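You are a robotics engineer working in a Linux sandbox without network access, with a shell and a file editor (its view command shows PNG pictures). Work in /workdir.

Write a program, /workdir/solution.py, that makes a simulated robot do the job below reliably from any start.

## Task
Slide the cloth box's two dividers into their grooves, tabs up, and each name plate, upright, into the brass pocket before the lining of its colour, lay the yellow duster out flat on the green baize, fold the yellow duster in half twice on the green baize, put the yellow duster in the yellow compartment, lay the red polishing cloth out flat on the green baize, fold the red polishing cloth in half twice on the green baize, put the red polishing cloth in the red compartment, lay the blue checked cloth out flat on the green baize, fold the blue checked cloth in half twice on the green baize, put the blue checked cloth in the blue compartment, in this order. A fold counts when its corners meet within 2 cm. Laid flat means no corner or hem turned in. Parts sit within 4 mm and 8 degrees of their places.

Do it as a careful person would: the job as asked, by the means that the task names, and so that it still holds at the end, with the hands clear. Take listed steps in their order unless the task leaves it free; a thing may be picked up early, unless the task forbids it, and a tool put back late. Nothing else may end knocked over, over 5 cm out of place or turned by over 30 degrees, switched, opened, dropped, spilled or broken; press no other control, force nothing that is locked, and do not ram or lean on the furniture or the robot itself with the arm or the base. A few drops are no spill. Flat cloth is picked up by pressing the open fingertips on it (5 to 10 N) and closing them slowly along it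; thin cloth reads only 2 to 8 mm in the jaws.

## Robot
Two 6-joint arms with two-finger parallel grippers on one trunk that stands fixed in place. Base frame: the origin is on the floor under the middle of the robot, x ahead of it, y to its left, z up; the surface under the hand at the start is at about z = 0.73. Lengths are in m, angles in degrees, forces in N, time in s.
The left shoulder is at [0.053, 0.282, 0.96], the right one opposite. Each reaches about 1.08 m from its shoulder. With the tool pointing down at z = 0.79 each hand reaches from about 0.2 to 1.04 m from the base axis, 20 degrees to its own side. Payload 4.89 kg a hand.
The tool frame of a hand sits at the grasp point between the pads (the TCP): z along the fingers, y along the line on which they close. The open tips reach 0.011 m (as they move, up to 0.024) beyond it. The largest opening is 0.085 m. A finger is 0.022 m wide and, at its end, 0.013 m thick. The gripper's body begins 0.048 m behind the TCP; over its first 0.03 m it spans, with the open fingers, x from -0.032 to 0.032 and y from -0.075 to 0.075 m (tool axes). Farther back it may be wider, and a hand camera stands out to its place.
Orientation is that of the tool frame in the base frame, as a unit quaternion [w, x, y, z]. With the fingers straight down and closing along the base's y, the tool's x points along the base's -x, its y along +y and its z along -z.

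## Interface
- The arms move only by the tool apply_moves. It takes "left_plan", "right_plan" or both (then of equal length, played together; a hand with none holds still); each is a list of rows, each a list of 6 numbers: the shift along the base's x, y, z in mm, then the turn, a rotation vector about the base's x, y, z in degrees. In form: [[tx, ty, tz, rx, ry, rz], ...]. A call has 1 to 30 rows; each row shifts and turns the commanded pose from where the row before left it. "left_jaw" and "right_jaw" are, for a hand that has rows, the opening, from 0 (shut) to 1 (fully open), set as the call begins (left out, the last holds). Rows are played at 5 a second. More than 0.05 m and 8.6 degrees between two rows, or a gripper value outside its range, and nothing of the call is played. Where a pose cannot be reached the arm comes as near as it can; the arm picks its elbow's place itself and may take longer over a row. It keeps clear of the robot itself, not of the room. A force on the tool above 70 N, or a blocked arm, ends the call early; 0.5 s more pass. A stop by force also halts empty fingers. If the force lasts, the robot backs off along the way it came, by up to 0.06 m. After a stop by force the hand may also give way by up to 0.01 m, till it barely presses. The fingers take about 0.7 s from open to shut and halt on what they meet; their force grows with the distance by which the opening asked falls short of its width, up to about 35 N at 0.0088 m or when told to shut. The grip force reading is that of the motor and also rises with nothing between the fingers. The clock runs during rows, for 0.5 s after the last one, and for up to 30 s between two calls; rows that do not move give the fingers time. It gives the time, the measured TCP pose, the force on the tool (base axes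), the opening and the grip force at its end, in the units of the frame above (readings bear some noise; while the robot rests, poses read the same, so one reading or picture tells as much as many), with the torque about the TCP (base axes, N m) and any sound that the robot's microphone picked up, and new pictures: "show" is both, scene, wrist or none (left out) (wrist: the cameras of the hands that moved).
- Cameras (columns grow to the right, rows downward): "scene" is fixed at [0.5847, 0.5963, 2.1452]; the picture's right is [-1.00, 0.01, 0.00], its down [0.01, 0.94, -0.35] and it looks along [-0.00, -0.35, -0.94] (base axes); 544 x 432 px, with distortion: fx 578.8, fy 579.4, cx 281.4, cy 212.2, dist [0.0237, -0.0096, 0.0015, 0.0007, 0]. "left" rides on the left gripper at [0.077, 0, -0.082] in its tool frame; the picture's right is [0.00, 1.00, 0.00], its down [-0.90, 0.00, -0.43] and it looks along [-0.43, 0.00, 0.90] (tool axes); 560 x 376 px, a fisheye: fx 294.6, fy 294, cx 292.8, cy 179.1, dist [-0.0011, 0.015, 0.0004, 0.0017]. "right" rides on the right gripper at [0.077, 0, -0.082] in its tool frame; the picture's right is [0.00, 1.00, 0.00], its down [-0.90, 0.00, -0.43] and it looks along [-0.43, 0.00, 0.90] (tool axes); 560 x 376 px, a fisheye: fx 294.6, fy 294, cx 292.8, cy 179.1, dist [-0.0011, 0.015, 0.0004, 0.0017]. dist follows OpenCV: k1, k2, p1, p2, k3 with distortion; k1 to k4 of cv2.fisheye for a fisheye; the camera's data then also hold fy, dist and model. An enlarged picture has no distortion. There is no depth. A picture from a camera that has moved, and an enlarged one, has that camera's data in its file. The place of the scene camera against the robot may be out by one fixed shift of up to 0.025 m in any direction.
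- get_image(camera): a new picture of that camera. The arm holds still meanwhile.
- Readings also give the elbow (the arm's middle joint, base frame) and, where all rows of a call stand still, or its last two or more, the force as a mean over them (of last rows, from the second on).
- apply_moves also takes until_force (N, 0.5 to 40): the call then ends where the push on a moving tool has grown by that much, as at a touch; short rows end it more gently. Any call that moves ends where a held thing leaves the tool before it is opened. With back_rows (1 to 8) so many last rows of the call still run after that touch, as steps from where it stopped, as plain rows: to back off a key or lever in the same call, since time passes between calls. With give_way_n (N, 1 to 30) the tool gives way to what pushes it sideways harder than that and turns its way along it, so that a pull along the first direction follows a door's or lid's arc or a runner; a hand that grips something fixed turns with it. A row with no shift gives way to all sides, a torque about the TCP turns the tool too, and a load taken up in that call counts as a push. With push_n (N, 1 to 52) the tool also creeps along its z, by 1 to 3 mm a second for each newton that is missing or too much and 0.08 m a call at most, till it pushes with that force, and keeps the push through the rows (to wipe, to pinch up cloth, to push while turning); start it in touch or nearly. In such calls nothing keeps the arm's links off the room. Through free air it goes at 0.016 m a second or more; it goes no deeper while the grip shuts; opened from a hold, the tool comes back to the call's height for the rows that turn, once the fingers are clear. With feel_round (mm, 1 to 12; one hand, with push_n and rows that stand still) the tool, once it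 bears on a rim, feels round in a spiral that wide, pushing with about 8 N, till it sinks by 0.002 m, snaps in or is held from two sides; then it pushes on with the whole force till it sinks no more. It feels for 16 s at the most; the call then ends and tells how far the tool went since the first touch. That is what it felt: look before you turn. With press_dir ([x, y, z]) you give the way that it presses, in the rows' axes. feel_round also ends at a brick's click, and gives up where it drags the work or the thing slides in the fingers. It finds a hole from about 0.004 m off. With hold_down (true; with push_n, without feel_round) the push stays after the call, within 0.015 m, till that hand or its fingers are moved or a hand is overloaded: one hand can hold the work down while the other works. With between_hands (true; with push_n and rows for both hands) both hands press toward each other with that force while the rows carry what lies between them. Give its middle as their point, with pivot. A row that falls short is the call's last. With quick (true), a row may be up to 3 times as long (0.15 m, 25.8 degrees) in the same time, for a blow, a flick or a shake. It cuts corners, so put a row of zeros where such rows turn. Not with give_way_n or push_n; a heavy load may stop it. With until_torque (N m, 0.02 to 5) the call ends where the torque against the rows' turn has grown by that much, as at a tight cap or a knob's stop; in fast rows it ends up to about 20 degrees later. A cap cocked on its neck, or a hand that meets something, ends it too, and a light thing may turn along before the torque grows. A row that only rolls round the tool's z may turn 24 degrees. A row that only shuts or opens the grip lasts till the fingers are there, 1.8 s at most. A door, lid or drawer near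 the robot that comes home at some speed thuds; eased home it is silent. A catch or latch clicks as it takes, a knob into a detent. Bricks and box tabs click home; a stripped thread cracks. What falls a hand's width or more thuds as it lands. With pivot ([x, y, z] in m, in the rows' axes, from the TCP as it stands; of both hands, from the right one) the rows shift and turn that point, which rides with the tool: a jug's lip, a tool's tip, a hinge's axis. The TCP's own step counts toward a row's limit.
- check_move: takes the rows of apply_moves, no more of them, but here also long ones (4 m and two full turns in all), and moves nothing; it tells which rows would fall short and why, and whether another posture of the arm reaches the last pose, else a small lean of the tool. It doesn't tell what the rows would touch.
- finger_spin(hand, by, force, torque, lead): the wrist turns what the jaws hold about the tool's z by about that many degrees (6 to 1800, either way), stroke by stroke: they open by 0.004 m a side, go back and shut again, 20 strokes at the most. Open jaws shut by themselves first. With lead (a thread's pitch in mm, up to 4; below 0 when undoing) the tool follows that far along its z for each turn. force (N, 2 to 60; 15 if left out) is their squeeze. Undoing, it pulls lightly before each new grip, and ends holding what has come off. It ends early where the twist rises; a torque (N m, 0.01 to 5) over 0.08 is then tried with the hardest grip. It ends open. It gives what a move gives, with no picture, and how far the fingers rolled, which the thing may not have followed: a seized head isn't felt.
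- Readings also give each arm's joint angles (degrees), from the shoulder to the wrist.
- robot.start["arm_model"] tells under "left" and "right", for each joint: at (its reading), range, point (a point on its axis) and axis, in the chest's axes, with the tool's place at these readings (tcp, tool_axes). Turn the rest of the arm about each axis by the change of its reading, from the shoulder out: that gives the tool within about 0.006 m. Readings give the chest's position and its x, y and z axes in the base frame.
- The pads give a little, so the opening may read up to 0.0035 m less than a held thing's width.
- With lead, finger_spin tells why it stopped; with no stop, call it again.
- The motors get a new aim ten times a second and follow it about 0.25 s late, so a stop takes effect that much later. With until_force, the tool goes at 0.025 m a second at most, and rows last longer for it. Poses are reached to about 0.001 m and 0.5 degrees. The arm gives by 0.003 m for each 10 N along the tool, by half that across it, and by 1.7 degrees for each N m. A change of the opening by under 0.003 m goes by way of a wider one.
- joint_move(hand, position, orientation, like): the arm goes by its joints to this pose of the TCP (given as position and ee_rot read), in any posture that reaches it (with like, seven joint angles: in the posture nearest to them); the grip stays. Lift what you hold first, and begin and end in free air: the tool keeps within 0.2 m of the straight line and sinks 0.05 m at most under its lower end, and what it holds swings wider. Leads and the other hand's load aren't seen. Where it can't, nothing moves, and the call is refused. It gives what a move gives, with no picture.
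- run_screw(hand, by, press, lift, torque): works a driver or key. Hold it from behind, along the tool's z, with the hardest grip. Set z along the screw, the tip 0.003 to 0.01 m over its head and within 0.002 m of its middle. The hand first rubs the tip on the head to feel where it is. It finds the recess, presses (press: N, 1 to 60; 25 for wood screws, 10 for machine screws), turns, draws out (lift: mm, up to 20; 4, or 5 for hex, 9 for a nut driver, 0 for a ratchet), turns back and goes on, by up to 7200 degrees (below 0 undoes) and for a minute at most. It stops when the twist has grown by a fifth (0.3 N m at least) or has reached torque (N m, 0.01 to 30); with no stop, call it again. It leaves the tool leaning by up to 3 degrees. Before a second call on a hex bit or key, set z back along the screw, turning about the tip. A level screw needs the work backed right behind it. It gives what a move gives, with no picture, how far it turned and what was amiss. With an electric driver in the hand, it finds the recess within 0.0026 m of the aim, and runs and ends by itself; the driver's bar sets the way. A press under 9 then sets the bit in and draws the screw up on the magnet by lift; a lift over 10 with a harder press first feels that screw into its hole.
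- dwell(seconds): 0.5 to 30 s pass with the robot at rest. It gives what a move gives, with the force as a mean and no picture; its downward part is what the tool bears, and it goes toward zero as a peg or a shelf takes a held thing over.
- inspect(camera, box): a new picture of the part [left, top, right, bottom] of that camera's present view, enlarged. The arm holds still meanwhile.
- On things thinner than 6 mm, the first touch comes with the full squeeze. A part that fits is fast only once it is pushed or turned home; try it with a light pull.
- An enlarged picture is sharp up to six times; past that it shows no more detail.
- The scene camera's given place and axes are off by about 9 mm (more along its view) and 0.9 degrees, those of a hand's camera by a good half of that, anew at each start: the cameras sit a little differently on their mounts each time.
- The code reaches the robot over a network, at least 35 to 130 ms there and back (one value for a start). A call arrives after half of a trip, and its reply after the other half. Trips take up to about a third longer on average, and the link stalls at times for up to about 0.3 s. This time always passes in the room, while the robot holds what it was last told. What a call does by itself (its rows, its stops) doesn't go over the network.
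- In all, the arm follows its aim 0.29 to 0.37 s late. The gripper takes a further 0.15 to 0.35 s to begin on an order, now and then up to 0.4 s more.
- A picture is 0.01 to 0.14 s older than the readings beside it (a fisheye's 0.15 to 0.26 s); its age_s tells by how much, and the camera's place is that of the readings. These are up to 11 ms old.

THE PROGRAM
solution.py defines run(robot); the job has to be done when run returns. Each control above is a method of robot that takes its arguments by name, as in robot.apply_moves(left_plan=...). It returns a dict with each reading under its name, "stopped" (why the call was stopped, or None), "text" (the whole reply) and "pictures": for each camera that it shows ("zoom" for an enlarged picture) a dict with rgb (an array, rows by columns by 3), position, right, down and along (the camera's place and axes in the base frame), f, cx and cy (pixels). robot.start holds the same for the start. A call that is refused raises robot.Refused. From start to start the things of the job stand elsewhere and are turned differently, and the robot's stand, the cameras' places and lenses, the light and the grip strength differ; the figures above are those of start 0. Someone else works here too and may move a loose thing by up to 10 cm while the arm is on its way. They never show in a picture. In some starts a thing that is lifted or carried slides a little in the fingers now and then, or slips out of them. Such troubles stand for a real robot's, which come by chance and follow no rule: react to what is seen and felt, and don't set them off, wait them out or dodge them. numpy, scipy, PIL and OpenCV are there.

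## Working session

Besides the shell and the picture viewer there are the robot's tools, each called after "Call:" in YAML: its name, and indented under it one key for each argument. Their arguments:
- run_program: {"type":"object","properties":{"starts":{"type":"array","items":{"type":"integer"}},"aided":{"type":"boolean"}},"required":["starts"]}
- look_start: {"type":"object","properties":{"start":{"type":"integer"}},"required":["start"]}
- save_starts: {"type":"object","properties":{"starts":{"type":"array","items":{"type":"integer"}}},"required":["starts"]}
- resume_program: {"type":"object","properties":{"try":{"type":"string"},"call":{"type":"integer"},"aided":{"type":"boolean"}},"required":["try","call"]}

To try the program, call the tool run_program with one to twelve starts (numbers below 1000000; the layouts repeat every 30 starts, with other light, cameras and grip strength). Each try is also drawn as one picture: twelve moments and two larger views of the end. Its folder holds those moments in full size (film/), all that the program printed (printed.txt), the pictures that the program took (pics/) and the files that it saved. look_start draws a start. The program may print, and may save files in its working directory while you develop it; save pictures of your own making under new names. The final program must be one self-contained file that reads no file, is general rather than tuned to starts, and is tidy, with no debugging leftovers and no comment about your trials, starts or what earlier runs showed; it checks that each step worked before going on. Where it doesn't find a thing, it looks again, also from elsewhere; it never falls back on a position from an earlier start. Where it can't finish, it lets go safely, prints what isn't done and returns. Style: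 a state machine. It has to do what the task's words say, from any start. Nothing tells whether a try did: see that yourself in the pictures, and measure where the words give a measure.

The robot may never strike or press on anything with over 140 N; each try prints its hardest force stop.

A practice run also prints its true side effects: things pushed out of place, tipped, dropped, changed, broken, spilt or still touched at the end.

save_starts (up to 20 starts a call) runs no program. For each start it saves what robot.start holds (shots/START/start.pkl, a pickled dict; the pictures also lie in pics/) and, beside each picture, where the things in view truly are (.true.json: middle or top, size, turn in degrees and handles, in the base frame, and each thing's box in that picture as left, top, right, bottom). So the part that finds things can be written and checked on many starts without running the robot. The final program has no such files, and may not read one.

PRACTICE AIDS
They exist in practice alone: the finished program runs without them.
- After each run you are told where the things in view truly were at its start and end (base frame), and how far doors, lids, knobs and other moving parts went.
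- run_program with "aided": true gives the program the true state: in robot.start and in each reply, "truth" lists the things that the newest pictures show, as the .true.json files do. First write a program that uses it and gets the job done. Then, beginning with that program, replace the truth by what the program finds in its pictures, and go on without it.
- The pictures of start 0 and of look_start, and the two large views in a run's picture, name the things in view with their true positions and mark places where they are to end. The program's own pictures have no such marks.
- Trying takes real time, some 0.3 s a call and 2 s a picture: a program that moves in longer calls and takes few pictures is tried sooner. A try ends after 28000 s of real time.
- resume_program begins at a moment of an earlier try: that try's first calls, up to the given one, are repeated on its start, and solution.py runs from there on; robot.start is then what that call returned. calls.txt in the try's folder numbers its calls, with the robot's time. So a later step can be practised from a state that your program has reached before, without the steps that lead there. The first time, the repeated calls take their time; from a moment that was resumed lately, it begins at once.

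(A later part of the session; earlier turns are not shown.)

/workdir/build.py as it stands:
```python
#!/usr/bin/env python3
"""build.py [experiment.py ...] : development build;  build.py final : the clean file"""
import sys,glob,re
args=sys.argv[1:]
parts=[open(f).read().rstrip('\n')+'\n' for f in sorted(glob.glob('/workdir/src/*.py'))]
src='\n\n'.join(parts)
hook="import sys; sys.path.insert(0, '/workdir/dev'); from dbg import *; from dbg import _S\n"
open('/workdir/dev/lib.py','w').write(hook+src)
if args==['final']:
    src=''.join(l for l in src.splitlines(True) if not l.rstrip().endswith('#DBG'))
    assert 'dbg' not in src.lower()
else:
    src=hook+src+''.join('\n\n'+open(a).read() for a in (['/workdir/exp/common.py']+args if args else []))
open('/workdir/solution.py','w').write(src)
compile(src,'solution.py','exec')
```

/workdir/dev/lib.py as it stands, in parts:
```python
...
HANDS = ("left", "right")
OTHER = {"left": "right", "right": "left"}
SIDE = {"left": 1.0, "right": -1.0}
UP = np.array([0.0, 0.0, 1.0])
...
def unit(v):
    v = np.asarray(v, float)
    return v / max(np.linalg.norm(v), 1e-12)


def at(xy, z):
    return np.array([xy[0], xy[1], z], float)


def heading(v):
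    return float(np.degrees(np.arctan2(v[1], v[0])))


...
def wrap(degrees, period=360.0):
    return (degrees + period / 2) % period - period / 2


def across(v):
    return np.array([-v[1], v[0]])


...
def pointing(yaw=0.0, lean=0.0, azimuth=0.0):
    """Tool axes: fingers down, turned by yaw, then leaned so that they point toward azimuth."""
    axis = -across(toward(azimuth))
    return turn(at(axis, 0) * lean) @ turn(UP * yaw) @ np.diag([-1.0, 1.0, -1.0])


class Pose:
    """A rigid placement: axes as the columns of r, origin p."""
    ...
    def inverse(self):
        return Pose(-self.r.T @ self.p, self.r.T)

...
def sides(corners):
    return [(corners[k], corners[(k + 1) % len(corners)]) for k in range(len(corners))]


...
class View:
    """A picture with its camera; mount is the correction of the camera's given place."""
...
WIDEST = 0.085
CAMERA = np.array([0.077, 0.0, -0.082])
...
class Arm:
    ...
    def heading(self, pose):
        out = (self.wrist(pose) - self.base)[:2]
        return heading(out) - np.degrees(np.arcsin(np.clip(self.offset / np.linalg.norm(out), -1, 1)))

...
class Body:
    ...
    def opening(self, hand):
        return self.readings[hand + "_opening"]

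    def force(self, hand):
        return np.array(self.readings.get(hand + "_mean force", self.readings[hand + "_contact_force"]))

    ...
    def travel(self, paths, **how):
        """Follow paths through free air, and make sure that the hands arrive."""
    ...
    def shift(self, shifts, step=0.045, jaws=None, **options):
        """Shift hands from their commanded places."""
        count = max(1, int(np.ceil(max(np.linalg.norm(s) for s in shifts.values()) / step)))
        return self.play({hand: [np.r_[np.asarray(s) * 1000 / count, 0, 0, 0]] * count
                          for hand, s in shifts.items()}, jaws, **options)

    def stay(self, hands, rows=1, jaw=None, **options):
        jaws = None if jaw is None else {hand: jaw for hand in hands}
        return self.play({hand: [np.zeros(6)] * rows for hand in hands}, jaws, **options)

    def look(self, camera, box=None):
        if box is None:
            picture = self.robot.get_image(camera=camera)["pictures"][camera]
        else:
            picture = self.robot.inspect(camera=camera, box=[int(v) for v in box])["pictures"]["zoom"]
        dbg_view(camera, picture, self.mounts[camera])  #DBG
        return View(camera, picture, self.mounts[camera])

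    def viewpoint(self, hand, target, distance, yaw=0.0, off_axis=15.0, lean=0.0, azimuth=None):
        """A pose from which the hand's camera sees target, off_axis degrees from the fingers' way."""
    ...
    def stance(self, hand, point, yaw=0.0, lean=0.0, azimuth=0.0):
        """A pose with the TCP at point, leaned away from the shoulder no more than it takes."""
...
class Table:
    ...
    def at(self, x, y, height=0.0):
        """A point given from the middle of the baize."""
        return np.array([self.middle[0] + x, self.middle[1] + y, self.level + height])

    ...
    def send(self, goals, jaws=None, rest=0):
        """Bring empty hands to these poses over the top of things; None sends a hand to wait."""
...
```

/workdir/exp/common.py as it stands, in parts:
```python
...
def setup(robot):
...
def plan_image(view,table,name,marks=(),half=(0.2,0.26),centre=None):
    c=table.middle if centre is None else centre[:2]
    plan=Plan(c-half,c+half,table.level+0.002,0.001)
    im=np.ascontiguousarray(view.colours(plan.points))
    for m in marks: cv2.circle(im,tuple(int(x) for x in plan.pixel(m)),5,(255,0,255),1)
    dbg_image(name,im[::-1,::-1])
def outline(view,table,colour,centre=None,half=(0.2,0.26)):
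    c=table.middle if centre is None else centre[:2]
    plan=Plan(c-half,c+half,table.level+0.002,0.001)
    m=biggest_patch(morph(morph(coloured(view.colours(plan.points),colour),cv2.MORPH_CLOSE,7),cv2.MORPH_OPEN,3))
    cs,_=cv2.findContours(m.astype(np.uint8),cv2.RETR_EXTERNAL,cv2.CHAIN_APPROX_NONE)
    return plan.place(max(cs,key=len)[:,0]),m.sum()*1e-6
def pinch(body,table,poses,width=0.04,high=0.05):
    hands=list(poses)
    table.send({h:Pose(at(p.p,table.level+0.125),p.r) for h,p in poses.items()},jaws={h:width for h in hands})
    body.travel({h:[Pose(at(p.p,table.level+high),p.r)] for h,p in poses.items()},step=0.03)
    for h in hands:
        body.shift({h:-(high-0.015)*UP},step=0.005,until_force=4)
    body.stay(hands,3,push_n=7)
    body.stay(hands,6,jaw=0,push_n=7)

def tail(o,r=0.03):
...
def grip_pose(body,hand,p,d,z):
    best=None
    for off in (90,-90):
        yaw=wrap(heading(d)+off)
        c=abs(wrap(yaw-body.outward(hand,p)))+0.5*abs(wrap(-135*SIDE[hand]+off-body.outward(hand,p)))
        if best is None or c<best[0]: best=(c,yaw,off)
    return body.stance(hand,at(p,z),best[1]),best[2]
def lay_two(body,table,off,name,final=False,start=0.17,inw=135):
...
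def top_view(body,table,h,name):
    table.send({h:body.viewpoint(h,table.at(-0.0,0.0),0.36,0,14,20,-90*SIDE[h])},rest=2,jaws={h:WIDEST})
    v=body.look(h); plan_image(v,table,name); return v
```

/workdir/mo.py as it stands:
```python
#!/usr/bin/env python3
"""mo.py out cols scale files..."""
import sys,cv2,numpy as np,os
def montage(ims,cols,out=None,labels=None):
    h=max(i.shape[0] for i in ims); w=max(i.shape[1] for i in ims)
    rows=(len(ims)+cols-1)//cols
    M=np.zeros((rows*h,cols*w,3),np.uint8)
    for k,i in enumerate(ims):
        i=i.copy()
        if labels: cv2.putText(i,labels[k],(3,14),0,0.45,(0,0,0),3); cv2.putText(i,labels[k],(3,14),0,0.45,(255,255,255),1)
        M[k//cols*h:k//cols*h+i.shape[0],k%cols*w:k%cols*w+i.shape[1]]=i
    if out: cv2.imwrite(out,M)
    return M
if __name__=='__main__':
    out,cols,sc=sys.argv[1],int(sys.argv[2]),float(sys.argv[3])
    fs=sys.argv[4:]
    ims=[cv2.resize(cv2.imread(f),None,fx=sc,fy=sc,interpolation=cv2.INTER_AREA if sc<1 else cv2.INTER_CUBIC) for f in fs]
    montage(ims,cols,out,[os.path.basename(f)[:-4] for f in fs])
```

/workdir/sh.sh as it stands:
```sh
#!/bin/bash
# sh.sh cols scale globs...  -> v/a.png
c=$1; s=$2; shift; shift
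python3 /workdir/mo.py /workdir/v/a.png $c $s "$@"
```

View /workdir/v/a.png

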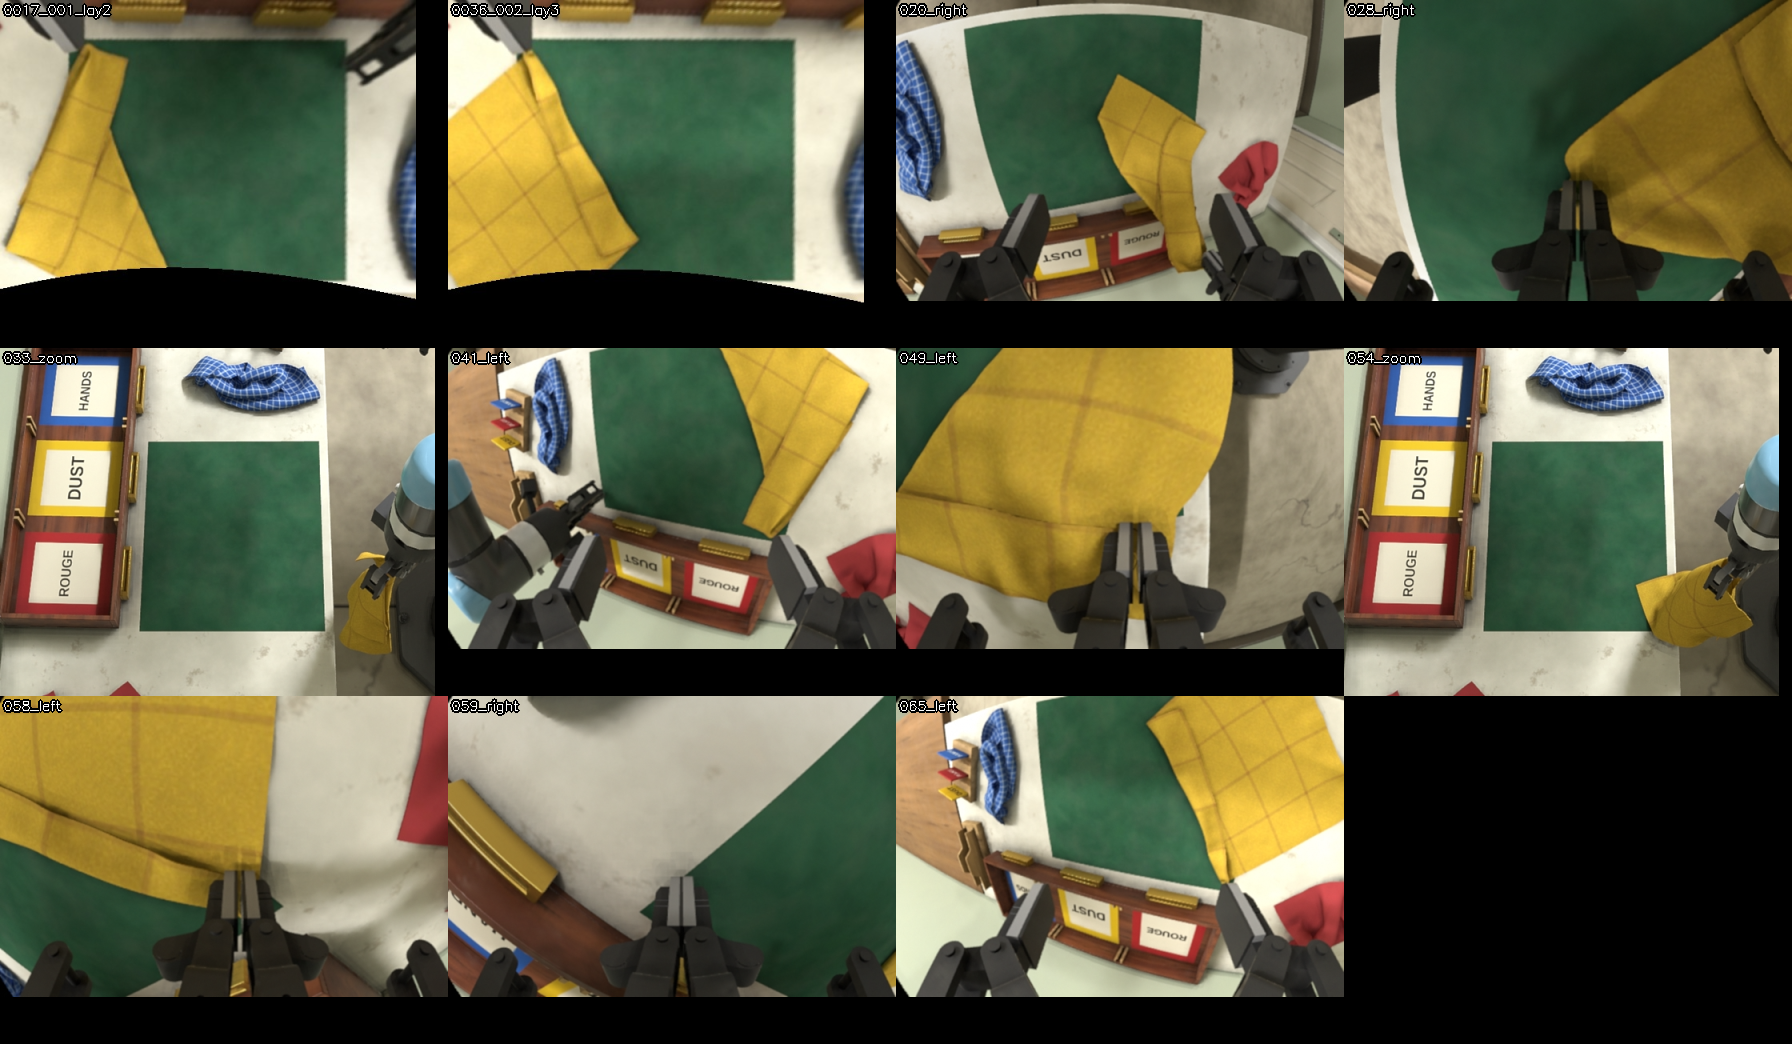

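```bash
cd /workdir; python3 - <<'E'
s=open('exp/common.py').read()
s=s.replace("""    table.send({h:body.viewpoint(h,table.at(-0.0,0.0),0.36,0,14,20,-90*SIDE[h])},rest=2,jaws={h:WIDEST})""",
"""    table.send({h:body.viewpoint(h,table.at(-0.0,0.0),0.39,0,13,10,-90*SIDE[h])},rest=2,jaws={h:WIDEST})""")
s+='''
def own(body,h):
    return body.look(h,[293-75,179-25,293+75,179+125])
def watch(body,table,h,p,az,dist=0.2,lean=55):
    """hand h looks at p from the side, pointing toward az"""
    pose=body.viewpoint(h,p,dist,az,12,lean,az)
    table.send({h:pose},rest=2,jaws={h:WIDEST})
def zoom_at(body,h,p,half=0.06):
    v=View(h,body.robot.start['pictures'][h]) if False else None
    pose=body.pose(h); R=pose.r
    cam=Pose(pose(CAMERA),R@np.array([[0,1,0],[-0.9,0,-0.43],[-0.43,0,0.9]]).T)
    c=cam.inverse()(p); r=np.hypot(c[0],c[1]); a=np.arctan2(r,c[2]); px=c[:2]/r*a*294+[290,182]
    w=half/np.linalg.norm(c)*294
    return body.look(h,[max(px[0]-w*1.4,0),max(px[1]-w,0),min(px[0]+w*1.4,559),min(px[1]+w,375)])
'''
open('exp/common.py','w').write(s)
E
cat > exp/e4.py <<'E'
def run(robot):
    body,table=setup(robot)
    colour='yellow'
    table.send({'left':body.viewpoint('left',at((0.57,0.24),table.level),0.42,0,13,0)},rest=2)
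    v=body.look('left'); o,area=outline(v,table,colour,np.array([0.57,0.22]),(0.25,0.25)); plan_image(v,table,'s',(),(0.25,0.25),np.array([0.57,0.22]))
    c=np.array([0.57,0.25])
    watch(body,table,'right',at(c,table.level+0.02),90,0.26,50)
    for w in (0.03,0.04,0.055):
        pinch(body,table,{'left':Pose(at(c,0),pointing(90))},w)
        zoom_at(body,'right',at(c,table.level+0.02))
        body.shift({'left':0.05*UP},step=0.02)
        zoom_at(body,'right',at(c,table.level+0.04))
        body.shift({'left':-0.048*UP},step=0.02)
        body.stay(['left'],1,jaw=w)
        zoom_at(body,'right',at(c,table.level+0.02))
        body.shift({'left':0.05*UP},step=0.02)
        zoom_at(body,'right',at(c,table.level+0.02))
E
python3 build.py exp/e4.py; tail -n 2 runs/009_start0/calls.txt
```

```text
49 94.7 s apply_moves
50 94.9 s get_image
```

Call:
resume_program:
  try: "009_start0"
  call: 49
  aided: true

```text
start 0: the program ran to its end; ended at 148 s after 42 calls; force stops 0; side effects: none; picture: runs/010_start0/film.png
truly, at the start (base frame, m): cloth box middle [0.885, -0.061, 0.755], turned -91.0 degrees; divider middle [0.816, -0.378, 0.768], turned -88.0 degrees; divider middle [0.818, -0.422, 0.768], turned -88.0 degrees; red name plate middle [0.58, -0.386, 0.766], turned -109.0 degrees; yellow name plate middle [0.625, -0.402, 0.766], turned -109.0 degrees; blue name plate middle [0.535, -0.37, 0.766], turned -109.0 degrees; yellow duster middle [0.57, 0.346, 0.747]; green baize top [0.618, 0.04, 0.73], turned -90.0 degrees; yellow compartment top [0.892, -0.061, 0.736], turned -91.0 degrees; red polishing cloth middle [0.835, 0.399, 0.746]; red compartment top [0.897, 0.115, 0.736], turned -91.0 degrees; blue checked cloth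 middle [0.592, -0.246, 0.744]; blue compartment top [0.888, -0.237, 0.736], turned -91.0 degrees; plate block middle [0.58, -0.386, 0.74], turned -109.0 degrees; slotted block middle [0.817, -0.4, 0.74], turned -88.0 degrees
truly, at the end (base frame, m): cloth box middle [0.885, -0.061, 0.755], turned -91.0 degrees; divider middle [0.816, -0.378, 0.768], turned -88.0 degrees; divider middle [0.818, -0.422, 0.768], turned -88.0 degrees; red name plate middle [0.58, -0.386, 0.766], turned -109.0 degrees; yellow name plate middle [0.625, -0.402, 0.766], turned -109.0 degrees; blue name plate middle [0.535, -0.37, 0.766], turned -109.0 degrees; yellow duster middle [0.572, 0.206, 0.741]; green baize top [0.618, 0.04, 0.73], turned -90.0 degrees; yellow compartment top [0.892, -0.061, 0.736], turned -91.0 degrees; red polishing cloth middle [0.835, 0.399, 0.746]; red compartment top [0.897, 0.115, 0.736], turned -91.0 degrees; blue checked cloth middle [0.592, -0.246, 0.744]; blue compartment top [0.888, -0.237, 0.736], turned -91.0 degrees
```

```bash
cd /workdir; ./sh.sh 4 0.75 $(ls runs/010_start0/pics/*zoom.png | tail -n 12) runs/010_start0/dbg/*; cut -c1-130 runs/010_start0/log.txt | grep -v look
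```

```text
[c1 t89 r109]   mv  L4 [0.552  0.2401 1.0543] F[-0.99, 1.76, 0.19] w85.2 {'quick': True} 
[c3 t92 r112]   mv  R9 [0.5703 0.1318 0.8789] F[0.79, 2.02, 0.79] w85.4 {'quick': True} 
[c4 t94 r113]   mv  L6 [0.5692 0.2512 0.8548] F[0.1, 0.6, 0.1] w30.2 {'quick': True} 
[c5 t95 r114]   mv  L3 [0.5705 0.2504 0.78  ] F[0.3, -0.4, 0.2] w30.2  
[c6 t97 r117]   mv  L8 [0.5715 0.2499 0.7548] F[-0.8, -0.5, 2.0] w30.2 {'until_force': 4} ["stopped in row 8 (left hand): the forc
[c7 t99 r119]   mv  L3 [0.5717 0.2498 0.7545] F[-0.47, 0.31, 5.72] w30.2 {'push_n': 7} 
[c8 t101 r127]   mv  L6 [0.572  0.2497 0.7552] F[0.05, 0.12, 7.1] w1.2 {'push_n': 7} 
[c10 t103 r134]   mv  L3 [0.571  0.2495 0.8024] F[0.0, -0.3, -0.1] w2.0  
[c12 t104 r140]   mv  L3 [0.5712 0.2493 0.7563] F[-0.4, 0.5, 3.9] w2.9  
[c13 t106 r147]   mv  L1 [0.571  0.2493 0.7566] F[-0.01, 0.11, 0.5] w30.1  
[c15 t107 r150]   mv  L3 [0.5707 0.2503 0.8045] F[-0.2, -0.3, 0.0] w30.1  
[c17 t109 r153]   mv  L2 [0.5698 0.2494 0.8552] F[-0.1, 1.1, -0.5] w39.7 {'quick': True} 
[c18 t111 r154]   mv  L3 [0.5704 0.2504 0.7799] F[-0.1, -0.1, 0.1] w39.7  
[c19 t113 r157]   mv  L8 [0.5711 0.2505 0.7542] F[0.6, -0.2, 1.4] w39.7 {'until_force': 4} ["stopped in row 8 (left hand): the for
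[c20 t114 r160]   mv  L3 [0.5713 0.2504 0.7539] F[-0.32, 0.22, 5.83] w40.2 {'push_n': 7} 
[c21 t121 r173]   mv  L6 [0.5716 0.2502 0.7553] F[-1.68, 0.08, 7.42] w2.3 {'push_n': 7} 
[c23 t122 r178]   mv  L3 [0.5709 0.2509 0.8027] F[0.7, 0.2, -0.2] w2.1  
[c25 t124 r183]   mv  L3 [0.5709 0.2503 0.7561] F[-0.7, 0.5, 0.9] w2.1  
[c26 t125 r187]   mv  L1 [0.5708 0.2502 0.7552] F[-0.11, -0.11, 0.41] w40.0  
[c28 t127 r190]   mv  L3 [0.5697 0.2502 0.8054] F[0.7, 0.2, -0.6] w40.0  
[c30 t129 r192]   mv  L2 [0.5705 0.2501 0.8547] F[-0.1, -0.7, -0.7] w54.8 {'quick': True} 
[c31 t130 r194]   mv  L3 [0.57   0.2504 0.7807] F[0.4, 0.2, -0.3] w54.8  
[c32 t132 r197]   mv  L8 [0.5707 0.2506 0.7523] F[-0.2, -0.5, 1.5] w55.5 {'until_force': 4} ["stopped in row 8 (left hand): the fo
[c33 t134 r199]   mv  L3 [0.5708 0.2505 0.7519] F[-0.54, 0.37, 5.67] w55.5 {'push_n': 7} 
[c34 t141 r216]   mv  L6 [0.5711 0.2511 0.7563] F[0.33, 0.36, 7.31] w4.0 {'push_n': 7} 
[c36 t142 r221]   mv  L3 [0.5705 0.2511 0.8038] F[-0.7, 0.6, -0.6] w4.0  
[c38 t143 r226]   mv  L3 [0.5718 0.2512 0.7587] F[-0.7, 1.2, 6.5] w4.0  
[c39 t146 r232]   mv  L1 [0.5721 0.2514 0.7598] F[0.19, 0.16, 0.39] w55.4  
[c41 t148 r235]   mv  L3 [0.5708 0.2514 0.8061] F[-0.4, 0.6, -0.1] w55.4  
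```

View /workdir/v/a.png

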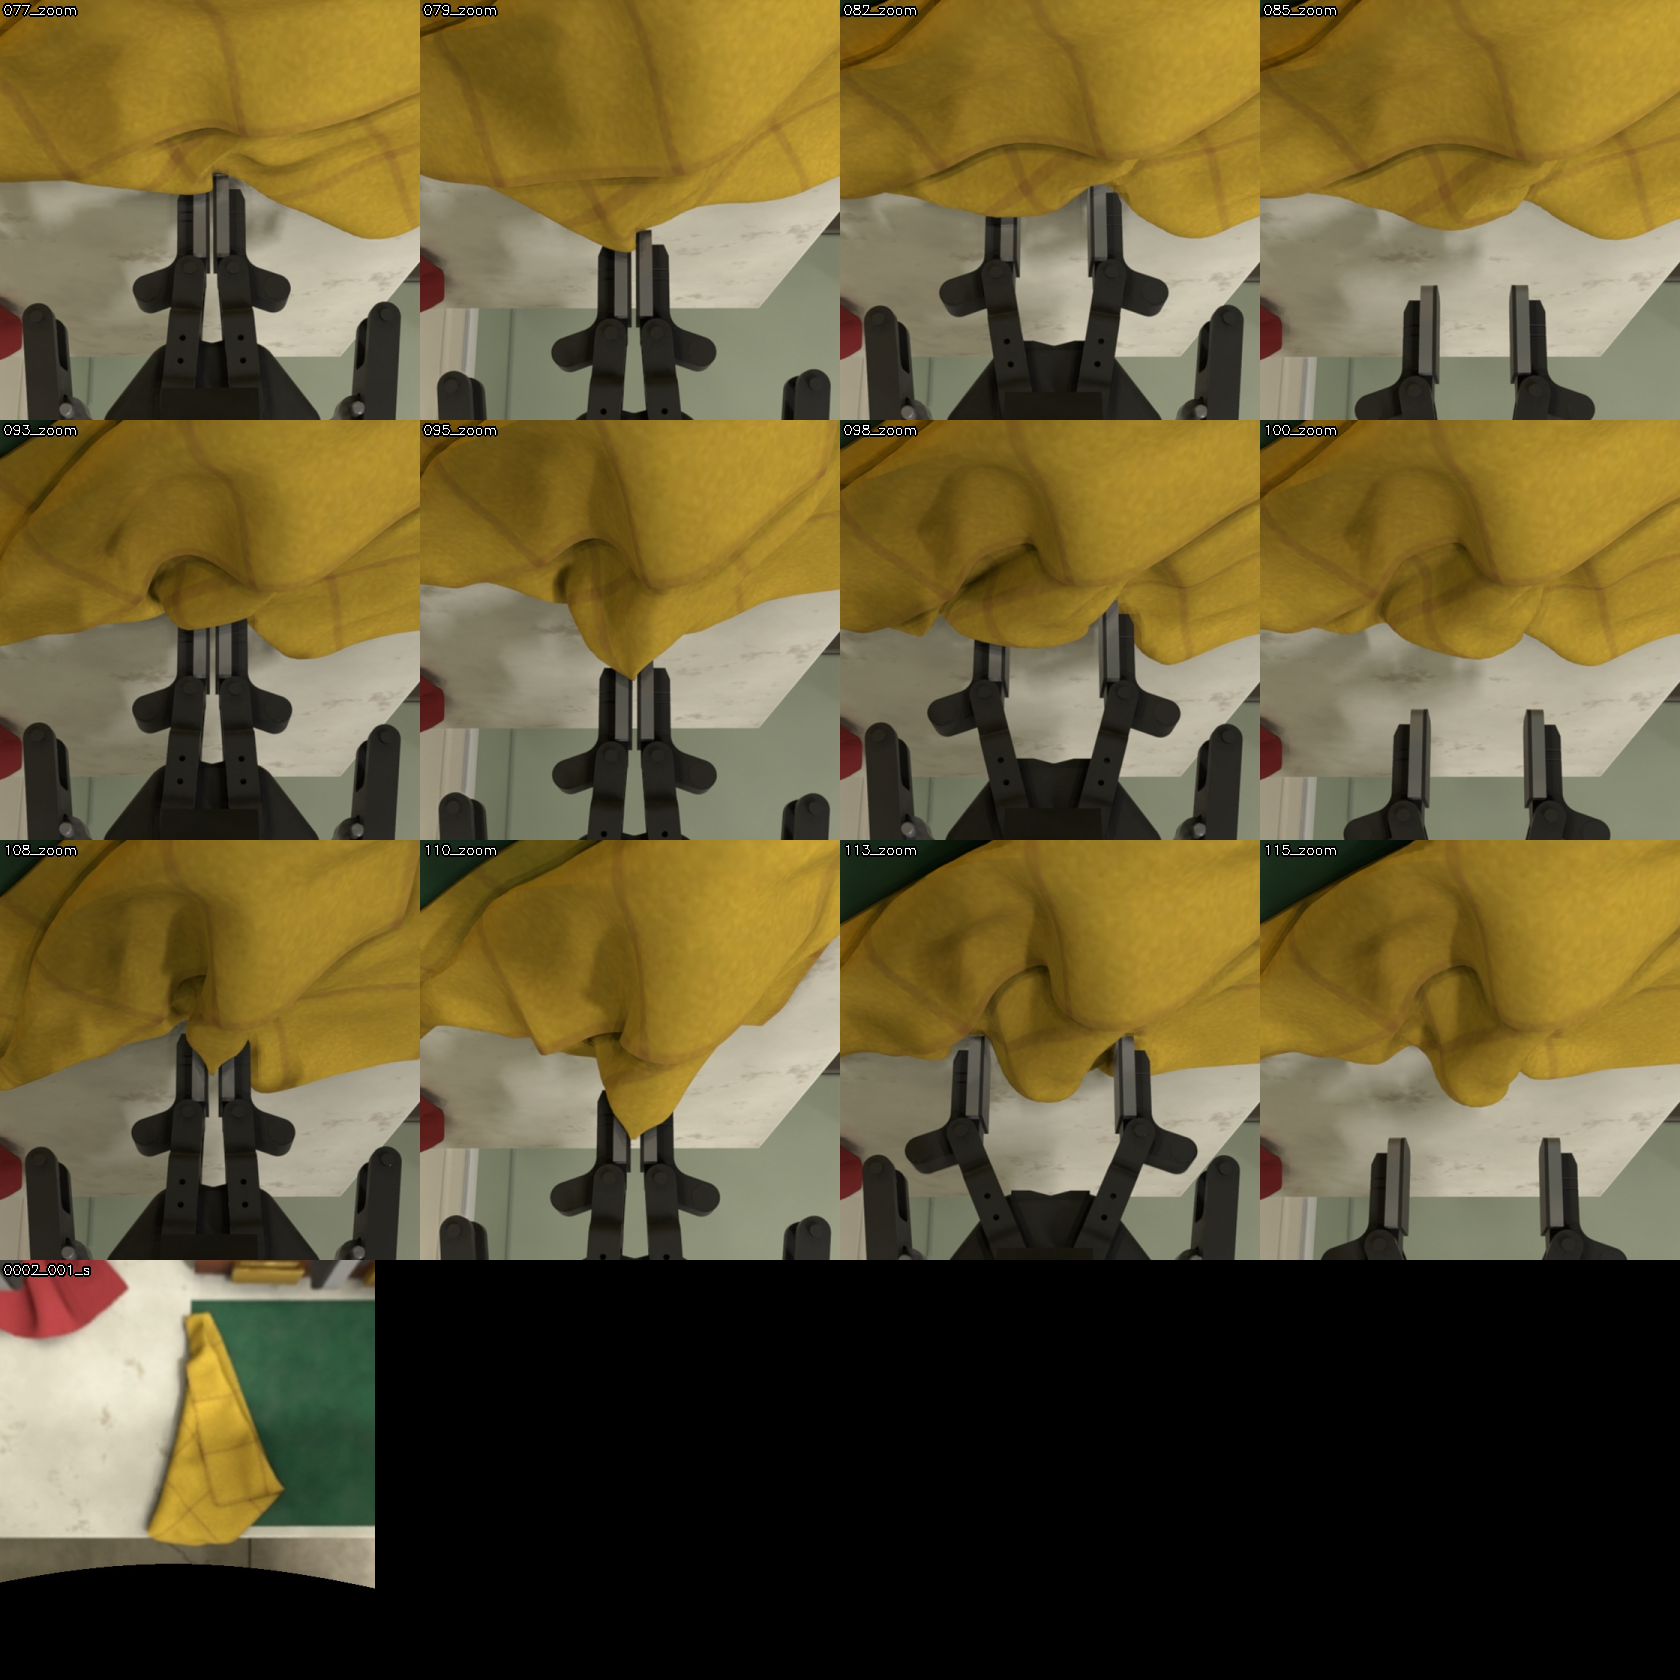

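```bash
cd /workdir; cat >> exp/common.py <<'E'
def take_tail(body,table,h,colour,off,name,w=0.045,inset=0.026):
    for k in range(3):
        v=top_view(body,table,h,name); o,area=outline(v,table,colour)
        tip,d=tail(o)
        pose,off[h]=grip_pose(body,h,tip+inset*d,d,table.level+0.025)
        pinch(body,table,{h:pose},w)
        body.shift({h:0.06*UP},step=0.02); own(body,h)
        dbg('grip',body.opening(h))
        if body.opening(h)>0.0006: return
def heap(body,table,h,colour,c):
    table.send({OTHER[h]:None,h:body.viewpoint(h,at(c,table.level),0.33,0,14)},rest=2,jaws={h:WIDEST})
    v=body.look(h); o,area=outline(v,table,colour,c,(0.17,0.14)); m=o.mean(0)
    k=np.argmax(np.linalg.norm(o-m,axis=1)); d=unit(m-o[k]); p=o[k]+0.025*d
    yaw=wrap(heading(d)+90,180)
    pinch(body,table,{h:Pose(at(p,0),pointing(yaw))},0.045)
    r=body.pose(h).r; y=0.09*SIDE[h]
    x0=table.near-table.middle[0]-0.06
    body.travel({h:[body.stance(h,at(p,table.level+0.40),yaw),Pose(table.at(x0,y,0.40),pointing(0))]})
    body.travel({h:[Pose(table.at(x0,y,0.12),pointing(0)),Pose(table.at(x0+0.06,y,0.06),pointing(0)),Pose(table.at(0.13,y,0.08),pointing(0)),Pose(table.at(0.15,y+0.03*SIDE[h],0.20),pointing(0))]},step=0.04)
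E
cat > exp/e5.py <<'E'
def run(robot):
    body,table=setup(robot)
    colour='yellow'; h1,h2='left','right'; off={h1:90}
    heap(body,table,h1,colour,table.at(-0.04,0.36))
    take_tail(body,table,h2,colour,off,'lay1')
    lay_two(body,table,off,'lay2')
    body.stay([h1],1,jaw=0.04); body.shift({h1:0.1*UP})
    take_tail(body,table,h1,colour,off,'lay2')
    lay_two(body,table,off,'lay3')
    body.look(h1); body.look(h2)
    body.stay(HANDS,1,jaw=0.03); body.shift({h:0.1*UP for h in HANDS})
    table.send({h2:None})
    v=top_view(body,table,h1,'lay3'); o,area=outline(v,table,colour); dbg('area',area)
E
sed -i 's/body.stay(hands,3,push_n=7)/body.stay(hands,2,push_n=7)/; s/body.stay(hands,6,jaw=0,push_n=7)/body.stay(hands,2,jaw=0,push_n=7)/' exp/common.py
python3 build.py exp/e5.py
```

```text
(no output)
```

Call:
run_program:
  starts: [0,1]
  aided: true

```text
start 0: the program crashed; ended at 23 s after 12 calls; force stops 0; side effects: duster is still touched; picture: runs/011_start0/film.png
truly, at the start (base frame, m): cloth box middle [0.885, -0.061, 0.755], turned -91.0 degrees; divider middle [0.816, -0.378, 0.768], turned -88.0 degrees; divider middle [0.818, -0.422, 0.768], turned -88.0 degrees; red name plate middle [0.58, -0.386, 0.766], turned -109.0 degrees; yellow name plate middle [0.625, -0.402, 0.766], turned -109.0 degrees; blue name plate middle [0.535, -0.37, 0.766], turned -109.0 degrees; yellow duster middle [0.57, 0.346, 0.747]; green baize top [0.618, 0.04, 0.73], turned -90.0 degrees; yellow compartment top [0.892, -0.061, 0.736], turned -91.0 degrees; red polishing cloth middle [0.835, 0.399, 0.746]; red compartment top [0.897, 0.115, 0.736], turned -91.0 degrees; blue checked cloth middle [0.592, -0.246, 0.744]; blue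 compartment top [0.888, -0.237, 0.736], turned -91.0 degrees; plate block middle [0.58, -0.386, 0.74], turned -109.0 degrees; slotted block middle [0.817, -0.4, 0.74], turned -88.0 degrees
truly, at the end (base frame, m): cloth box middle [0.885, -0.061, 0.755], turned -91.0 degrees; divider middle [0.816, -0.378, 0.768], turned -88.0 degrees; divider middle [0.818, -0.422, 0.768], turned -88.0 degrees; red name plate middle [0.58, -0.386, 0.766], turned -109.0 degrees; yellow name plate middle [0.625, -0.402, 0.766], turned -109.0 degrees; yellow duster middle [0.703, 0.149, 0.778]; green baize top [0.618, 0.04, 0.73], turned -90.0 degrees; yellow compartment top [0.892, -0.061, 0.736], turned -91.0 degrees; red polishing cloth middle [0.835, 0.399, 0.746]; red compartment top [0.897, 0.115, 0.736], turned -91.0 degrees; blue checked cloth middle [0.592, -0.246, 0.744]; blue compartment top [0.888, -0.237, 0.736], turned -91.0 degrees
Traceback (most recent call last):
  File "solution.py", line 754, in run
    take_tail(body,table,h2,colour,off,'lay1')
    ~~~~~~~~~^^^^^^^^^^^^^^^^^^^^^^^^^^^^^^^^^
  File "solution.py", line 734, in take_tail
    pinch(body,table,{h:pose},w)
    ~~~~~^^^^^^^^^^^^^^^^^^^^^^^
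  File "solution.py", line 674, in pinch
    table.send({h:Pose(at(p.p,table.level+0.125),p.r) for h,p in poses.items()},jaws={h:width for h in hands})
    ~~~~~~~~~~^^^^^^^^^^^^^^^^^^^^^^^^^^^^^^^^^^^^^^^^^^^^^^^^^^^^^^^^^^^^^^^^^^^^^^^^^^^^^^^^^^^^^^^^^^^^^^^^
  File "solution.py", line 575, in send
    body.hurry({hand: [path[k] for k in keep + [2]] for hand, path in paths.items()}, jaws=jaws, rest=rest)
    ~~~~~~~~~~^^^^^^^^^^^^^^^^^^^^^^^^^^^^^^^^^^^^^^^^^^^^^^^^^^^^^^^^^^^^^^^^^^^^^^^^^^^^^^^^^^^^^^^^^^^^^
  File "solution.py", line 459, in hurry
    self.travel(paths, step=0.08, degrees=17.0, quick=True, **how)
    ~~~~~~~~~~~^^^^^^^^^^^^^^^^^^^^^^^^^^^^^^^^^^^^^^^^^^^^^^^^^^^
  File "solution.py", line 455, in travel
    raise Trouble(f"the {hand} hand did not get where it was sent")
<run_path>.Trouble: the right hand did not get where it was sent

start 1: the program ran to its end; ended at 87 s after 48 calls; force stops 0; side effects: none; picture: runs/011_start1/film.png
truly, at the start (base frame, m): cloth box middle [0.886, -0.194, 0.755], turned -89.0 degrees; divider middle [0.829, -0.519, 0.768], turned -82.0 degrees; divider middle [0.836, -0.562, 0.768], turned -82.0 degrees; red name plate middle [0.58, -0.53, 0.766], turned -99.0 degrees; yellow name plate middle [0.628, -0.538, 0.766], turned -99.0 degrees; blue name plate middle [0.533, -0.523, 0.766], turned -99.0 degrees; yellow duster middle [0.6, 0.272, 0.746]; green baize top [0.618, -0.11, 0.73], turned -90.0 degrees; yellow compartment top [0.893, -0.193, 0.736], turned -89.0 degrees; red polishing cloth middle [0.848, 0.239, 0.747]; red compartment top [0.89, -0.017, 0.736], turned -89.0 degrees; blue checked cloth middle [0.639, -0.41, 0.754]; blue compartment top [0.896, -0.369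, 0.736], turned -89.0 degrees; plate block middle [0.58, -0.53, 0.74], turned -99.0 degrees
truly, at the end (base frame, m): cloth box middle [0.886, -0.194, 0.755], turned -89.0 degrees; divider middle [0.829, -0.519, 0.768], turned -82.0 degrees; divider middle [0.836, -0.562, 0.768], turned -82.0 degrees; red name plate middle [0.58, -0.53, 0.766], turned -99.0 degrees; yellow name plate middle [0.628, -0.538, 0.766], turned -99.0 degrees; blue name plate middle [0.533, -0.523, 0.766], turned -99.0 degrees; yellow duster middle [0.676, -0.071, 0.739]; green baize top [0.618, -0.11, 0.73], turned -90.0 degrees; yellow compartment top [0.893, -0.193, 0.736], turned -89.0 degrees; red polishing cloth middle [0.848, 0.239, 0.747]; red compartment top [0.89, -0.017, 0.736], turned -89.0 degrees; blue checked cloth middle [0.639, -0.41, 0.754]; blue compartment top [0.896, -0.369, 0.736], turned -89.0 degrees; plate block middle [0.58, -0.53, 0.74], turned -99.0 degrees; slotted block middle [0.832, -0.541, 0.74], turned -82.0 degrees
```

```bash
cd /workdir; tail -n 2 runs/011_start0/log.txt | cut -c1-500; ./sh.sh 4 0.75 runs/011_start0/dbg/* runs/011_start1/dbg/* runs/011_start1/pics/*zoom.png; grep -v "look" runs/011_start1/log.txt | cut -c1-170 | grep "tail\|grip\|taut\|area\|push_n\|stopped"
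```

```text
[c11 t21 r47] tail [0.5496 0.174 ] 93.86220905386517
[c12 t23 r51]   mv  R6 [0.5857 0.1282 0.8963] F[0.1, 0.2, 0.2] w45.1 {'quick': True} ['right hand out of reach, approached as far as the arm can: row 5 (row 5: the arm would meet the other arm; short by 0.019 m and 7.0 degrees)']
[c5 t7 r10]   mv  L8 [0.5925 0.3662 0.7531] F[1.0, 1.0, 2.0] w45.1 {'until_force': 4} ["stopped in row 8 (left hand): the force on the tool changed by as much as was aske
[c6 t8 r12]   mv  L2 [0.5926 0.3663 0.7529] F[-0.69, 0.35, 4.45] w45.5 {'push_n': 7} 
[c7 t11 r18]   mv  L2 [0.5929 0.3665 0.7558] F[0.0, 0.79, 6.62] w1.9 {'push_n': 7} 
[c11 t22 r55] tail [ 0.5255 -0.0464] 94.05168383782873
[c14 t28 r72]   mv  R8 [ 0.5517 -0.041   0.7536] F[0.7, -0.1, 1.5] w45.3 {'until_force': 4} ["stopped in row 8 (right hand): the force on the tool changed by as much as w
[c15 t29 r75]   mv  R2 [ 0.552  -0.0411  0.7534] F[-1.8, 1.51, 5.53] w45.5 {'push_n': 7} 
[c16 t32 r83]   mv  R2 [ 0.5527 -0.0415  0.7559] F[-1.12, -0.27, 7.13] w2.0 {'push_n': 7} 
[c18 t33 r90] grip 0.002
[c20 t42 r122]   mv  L15 [0.3899 0.0575 1.0602] F[-0.6, -2.3, 0.3] w2.5 R15 [ 0.3911 -0.275   1.0616] F[0.2, 3.3, -0.2] w2.0 {'until_force': 3} ["stopped in row 15 (left 
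[c21 t44 r125] taut 0.3326 [ 0.03 -2.78 -0.11] [-0.24  2.93 -0.07]
[c28 t54 r155] tail [ 0.5655 -0.1004] 99.18534200616452
[c31 t59 r166]   mv  L8 [ 0.5929 -0.102   0.7544] F[-0.6, -0.2, 2.7] w45.4 {'until_force': 4} ["stopped in row 8 (left hand): the force on the tool changed by as much as 
[c32 t60 r168]   mv  L2 [ 0.593  -0.1017  0.7539] F[-0.83, 0.27, 4.47] w45.7 {'push_n': 7} 
[c33 t64 r174]   mv  L2 [ 0.594  -0.1017  0.7565] F[1.6, -0.11, 7.66] w2.7 {'push_n': 7} 
[c35 t65 r179] grip 0.0023
[c37 t72 r200]   mv  L15 [ 0.3917 -0.001   1.0618] F[-0.8, -2.9, -0.1] w2.3 R15 [ 0.3911 -0.2198  1.0598] F[0.2, 3.4, -0.2] w2.0 {'until_force': 3} ["stopped in row 4 (le
[c38 t73 r204] taut 0.21880000000000002 [ 0.04 -2.73 -0.17] [-0.22  2.85 -0.19]
[c48 t86 r240] area 0.02214
```

View /workdir/v/a.png

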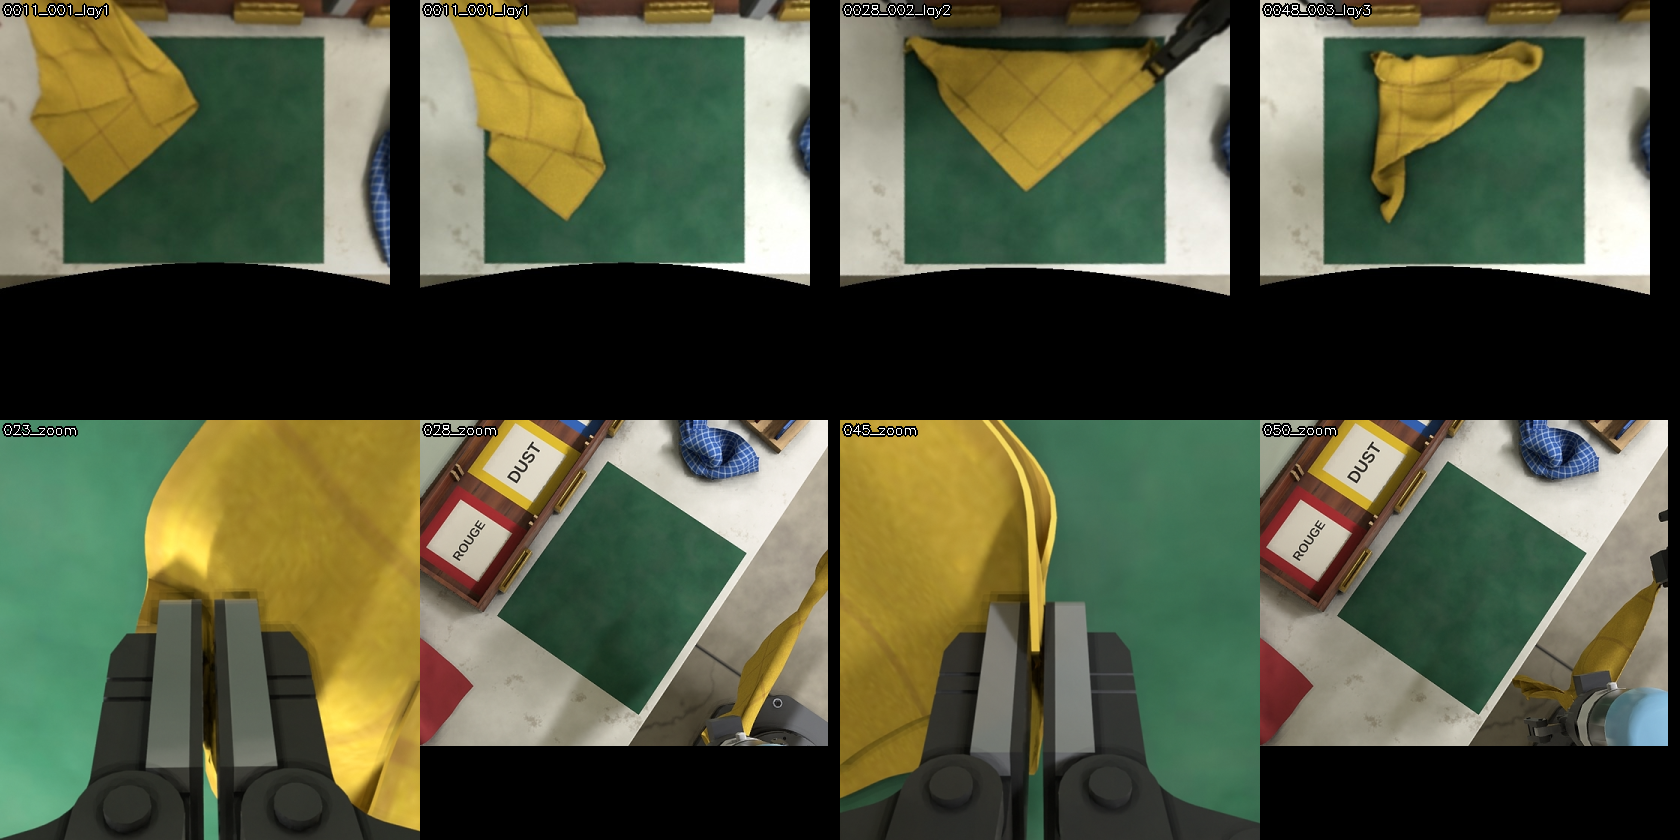

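```bash
cd /workdir; cat >> exp/common.py <<'E'
def corner_at(o,k,r=0.03):
    n=len(o); out=[]
    for s in (1,-1):
        j=k
        while np.linalg.norm(o[j%n]-o[k])<r: j+=s
        u=unit(o[j%n]-o[k])
        while abs(j-k)<n//2:
            j+=s; pts=o[np.arange(k,j,s)%n]-o[k]; w=unit(pts[-1])
            if np.abs(pts@across(w)).max()>0.005: break
            u=w; L=np.linalg.norm(pts[-1])
        out.append((u,np.linalg.norm(o[j%n]-o[k])))
    return out
def heap(body,table,h,colour,c):
    table.send({OTHER[h]:None,h:body.viewpoint(h,at(c,table.level),0.33,0,14)},rest=2,jaws={h:WIDEST})
    v=body.look(h); o,area=outline(v,table,colour,c,(0.17,0.14)); m=o.mean(0)
    k=np.argmax(np.linalg.norm(o-m,axis=1)); d=unit(m-o[k]); p=o[k]+0.018*d
    yaw=wrap(heading(d)+90,180); off=round(wrap(yaw-heading(d)))
    plan_image(v,table,'heap',[p],(0.17,0.14),c)
    pinch(body,table,{h:Pose(at(p,0),pointing(yaw))},0.045)
    s=SIDE[h]; x0=table.near-table.middle[0]-0.05; R=pointing(0)
    body.travel({h:[body.stance(h,at(p,table.level+0.38),yaw),Pose(table.at(x0,-0.08*s,0.38),R)]})
    body.travel({h:[Pose(table.at(x0,-0.1*s,0.12),R),Pose(table.at(x0+0.06,-0.08*s,0.06),R),Pose(table.at(0.11,0.2*s,0.06),R)]},step=0.045)
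    return off
def take(body,table,h,colour,off,name,hem=False,w=0.045,inset=0.02):
    for k in range(3):
        v=top_view(body,table,h,name); o,area=outline(v,table,colour)
        k=np.argmax(np.linalg.norm(o-body.pose(OTHER[h]).p[:2],axis=1)) if hem else np.argmin(o[:,0])
        (u1,l1),(u2,l2)=sorted(corner_at(o,k),key=lambda e:-e[1]); d=unit(u1+u2); p=o[k]+inset*d
        dbg('tail',o[k],np.degrees(np.arccos(u1@u2)),l1,l2,'dist',np.linalg.norm(o[k]-body.pose(OTHER[h]).p[:2]))
        if hem:
            d=unit(u2-u1*(u1@u2)); p=o[k]+u1*min(0.085,l1-0.025)+0.012*d
        plan_image(v,table,name+'m',[p]); 
        pose,off[h]=grip_pose(body,h,p,d,table.level+0.025)
        pinch(body,table,{h:pose},w)
        body.shift({h:0.06*UP},step=0.03); own(body,h)
        dbg('grip',body.opening(h))
        if body.opening(h)>0.0006: return
def lay_two(body,table,off,d0,z_end=0.032,x_end=0.10):
    x0=table.near-table.middle[0]-0.05
    def P(h,x,d,z): return Pose(table.at(x,SIDE[h]*d/2,z),pointing(wrap(-135*SIDE[h]+off[h])))
    mid=(body.pose('left').p+body.pose('right').p)/2
    up={h:Pose(at(mid+unit(at(body.pose(h).p-mid,0))*0.10,table.level+0.27),body.pose(h).r) for h in HANDS}
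    body.travel({h:[up[h],P(h,x0,0.2,0.30)] for h in HANDS},step=0.045)
    body.shift({h:[0,0.075*SIDE[h],0] for h in HANDS},step=0.005,until_force=2)
    d=body.pose('left').p[1]-body.pose('right').p[1]; dbg('taut',d,body.force('left'),body.force('right'))
    d-=0.008
    body.travel({h:[P(h,x0,d,0.13),P(h,x0+0.06,d,0.07),P(h,x_end,d,z_end)] for h in HANDS},step=0.04)
    return d
def top_view(body,table,h,name):
    table.send({h:body.viewpoint(h,table.at(-0.015,0.0),0.39,0,13,8,-90*SIDE[h])},rest=2,jaws={h:WIDEST})
    v=body.look(h); return v
def square(v,table,colour,name):
    o,area=outline(v,table,colour)
    box=cv2.boxPoints(cv2.minAreaRect((o*1000).astype(np.float32)))/1000
    c=box.mean(0); box=np.array(sorted(box,key=lambda p:heading(p-c)))  # near-right, far-right, far-left, near-left
    dbg(name,'area',area,'sides',[round(np.linalg.norm(a-b),4) for a,b in sides(box)],'gaps',[round(np.linalg.norm(o-b,axis=1).min(),4) for b in box],'centre',c-table.middle)
    plan_image(v,table,name,box)
    return box
E
cat > exp/e6.py <<'E'
def run(robot):
    body,table=setup(robot)
    colour='yellow'; h1,h2='left','right'; off={}
    off[h1]=heap(body,table,h1,colour,table.at(-0.04,0.36))
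    take(body,table,h2,colour,off,'lay1',hem=True)
    lay_two(body,table,off,0.2,0.04,0.11)
    body.stay([h2],1,jaw=0.04); body.shift({h2:0.1*UP})
    take(body,table,h2,colour,off,'lay2')
    lay_two(body,table,off,0.2,0.05,0.10)
    own(body,h1); own(body,h2)
    body.stay(HANDS,1,jaw=0.07); body.shift({h:[0.02,0,0.1] for h in HANDS})
    table.send({h2:None})
    v=top_view(body,table,h1,'lay3'); square(v,table,colour,'lay3')
E
python3 build.py exp/e6.py; (top -b -d 20 -n 12 -w 150 | grep -A6 "PID USER" > /tmp/top.txt &) 
```

```text
(no output)
```

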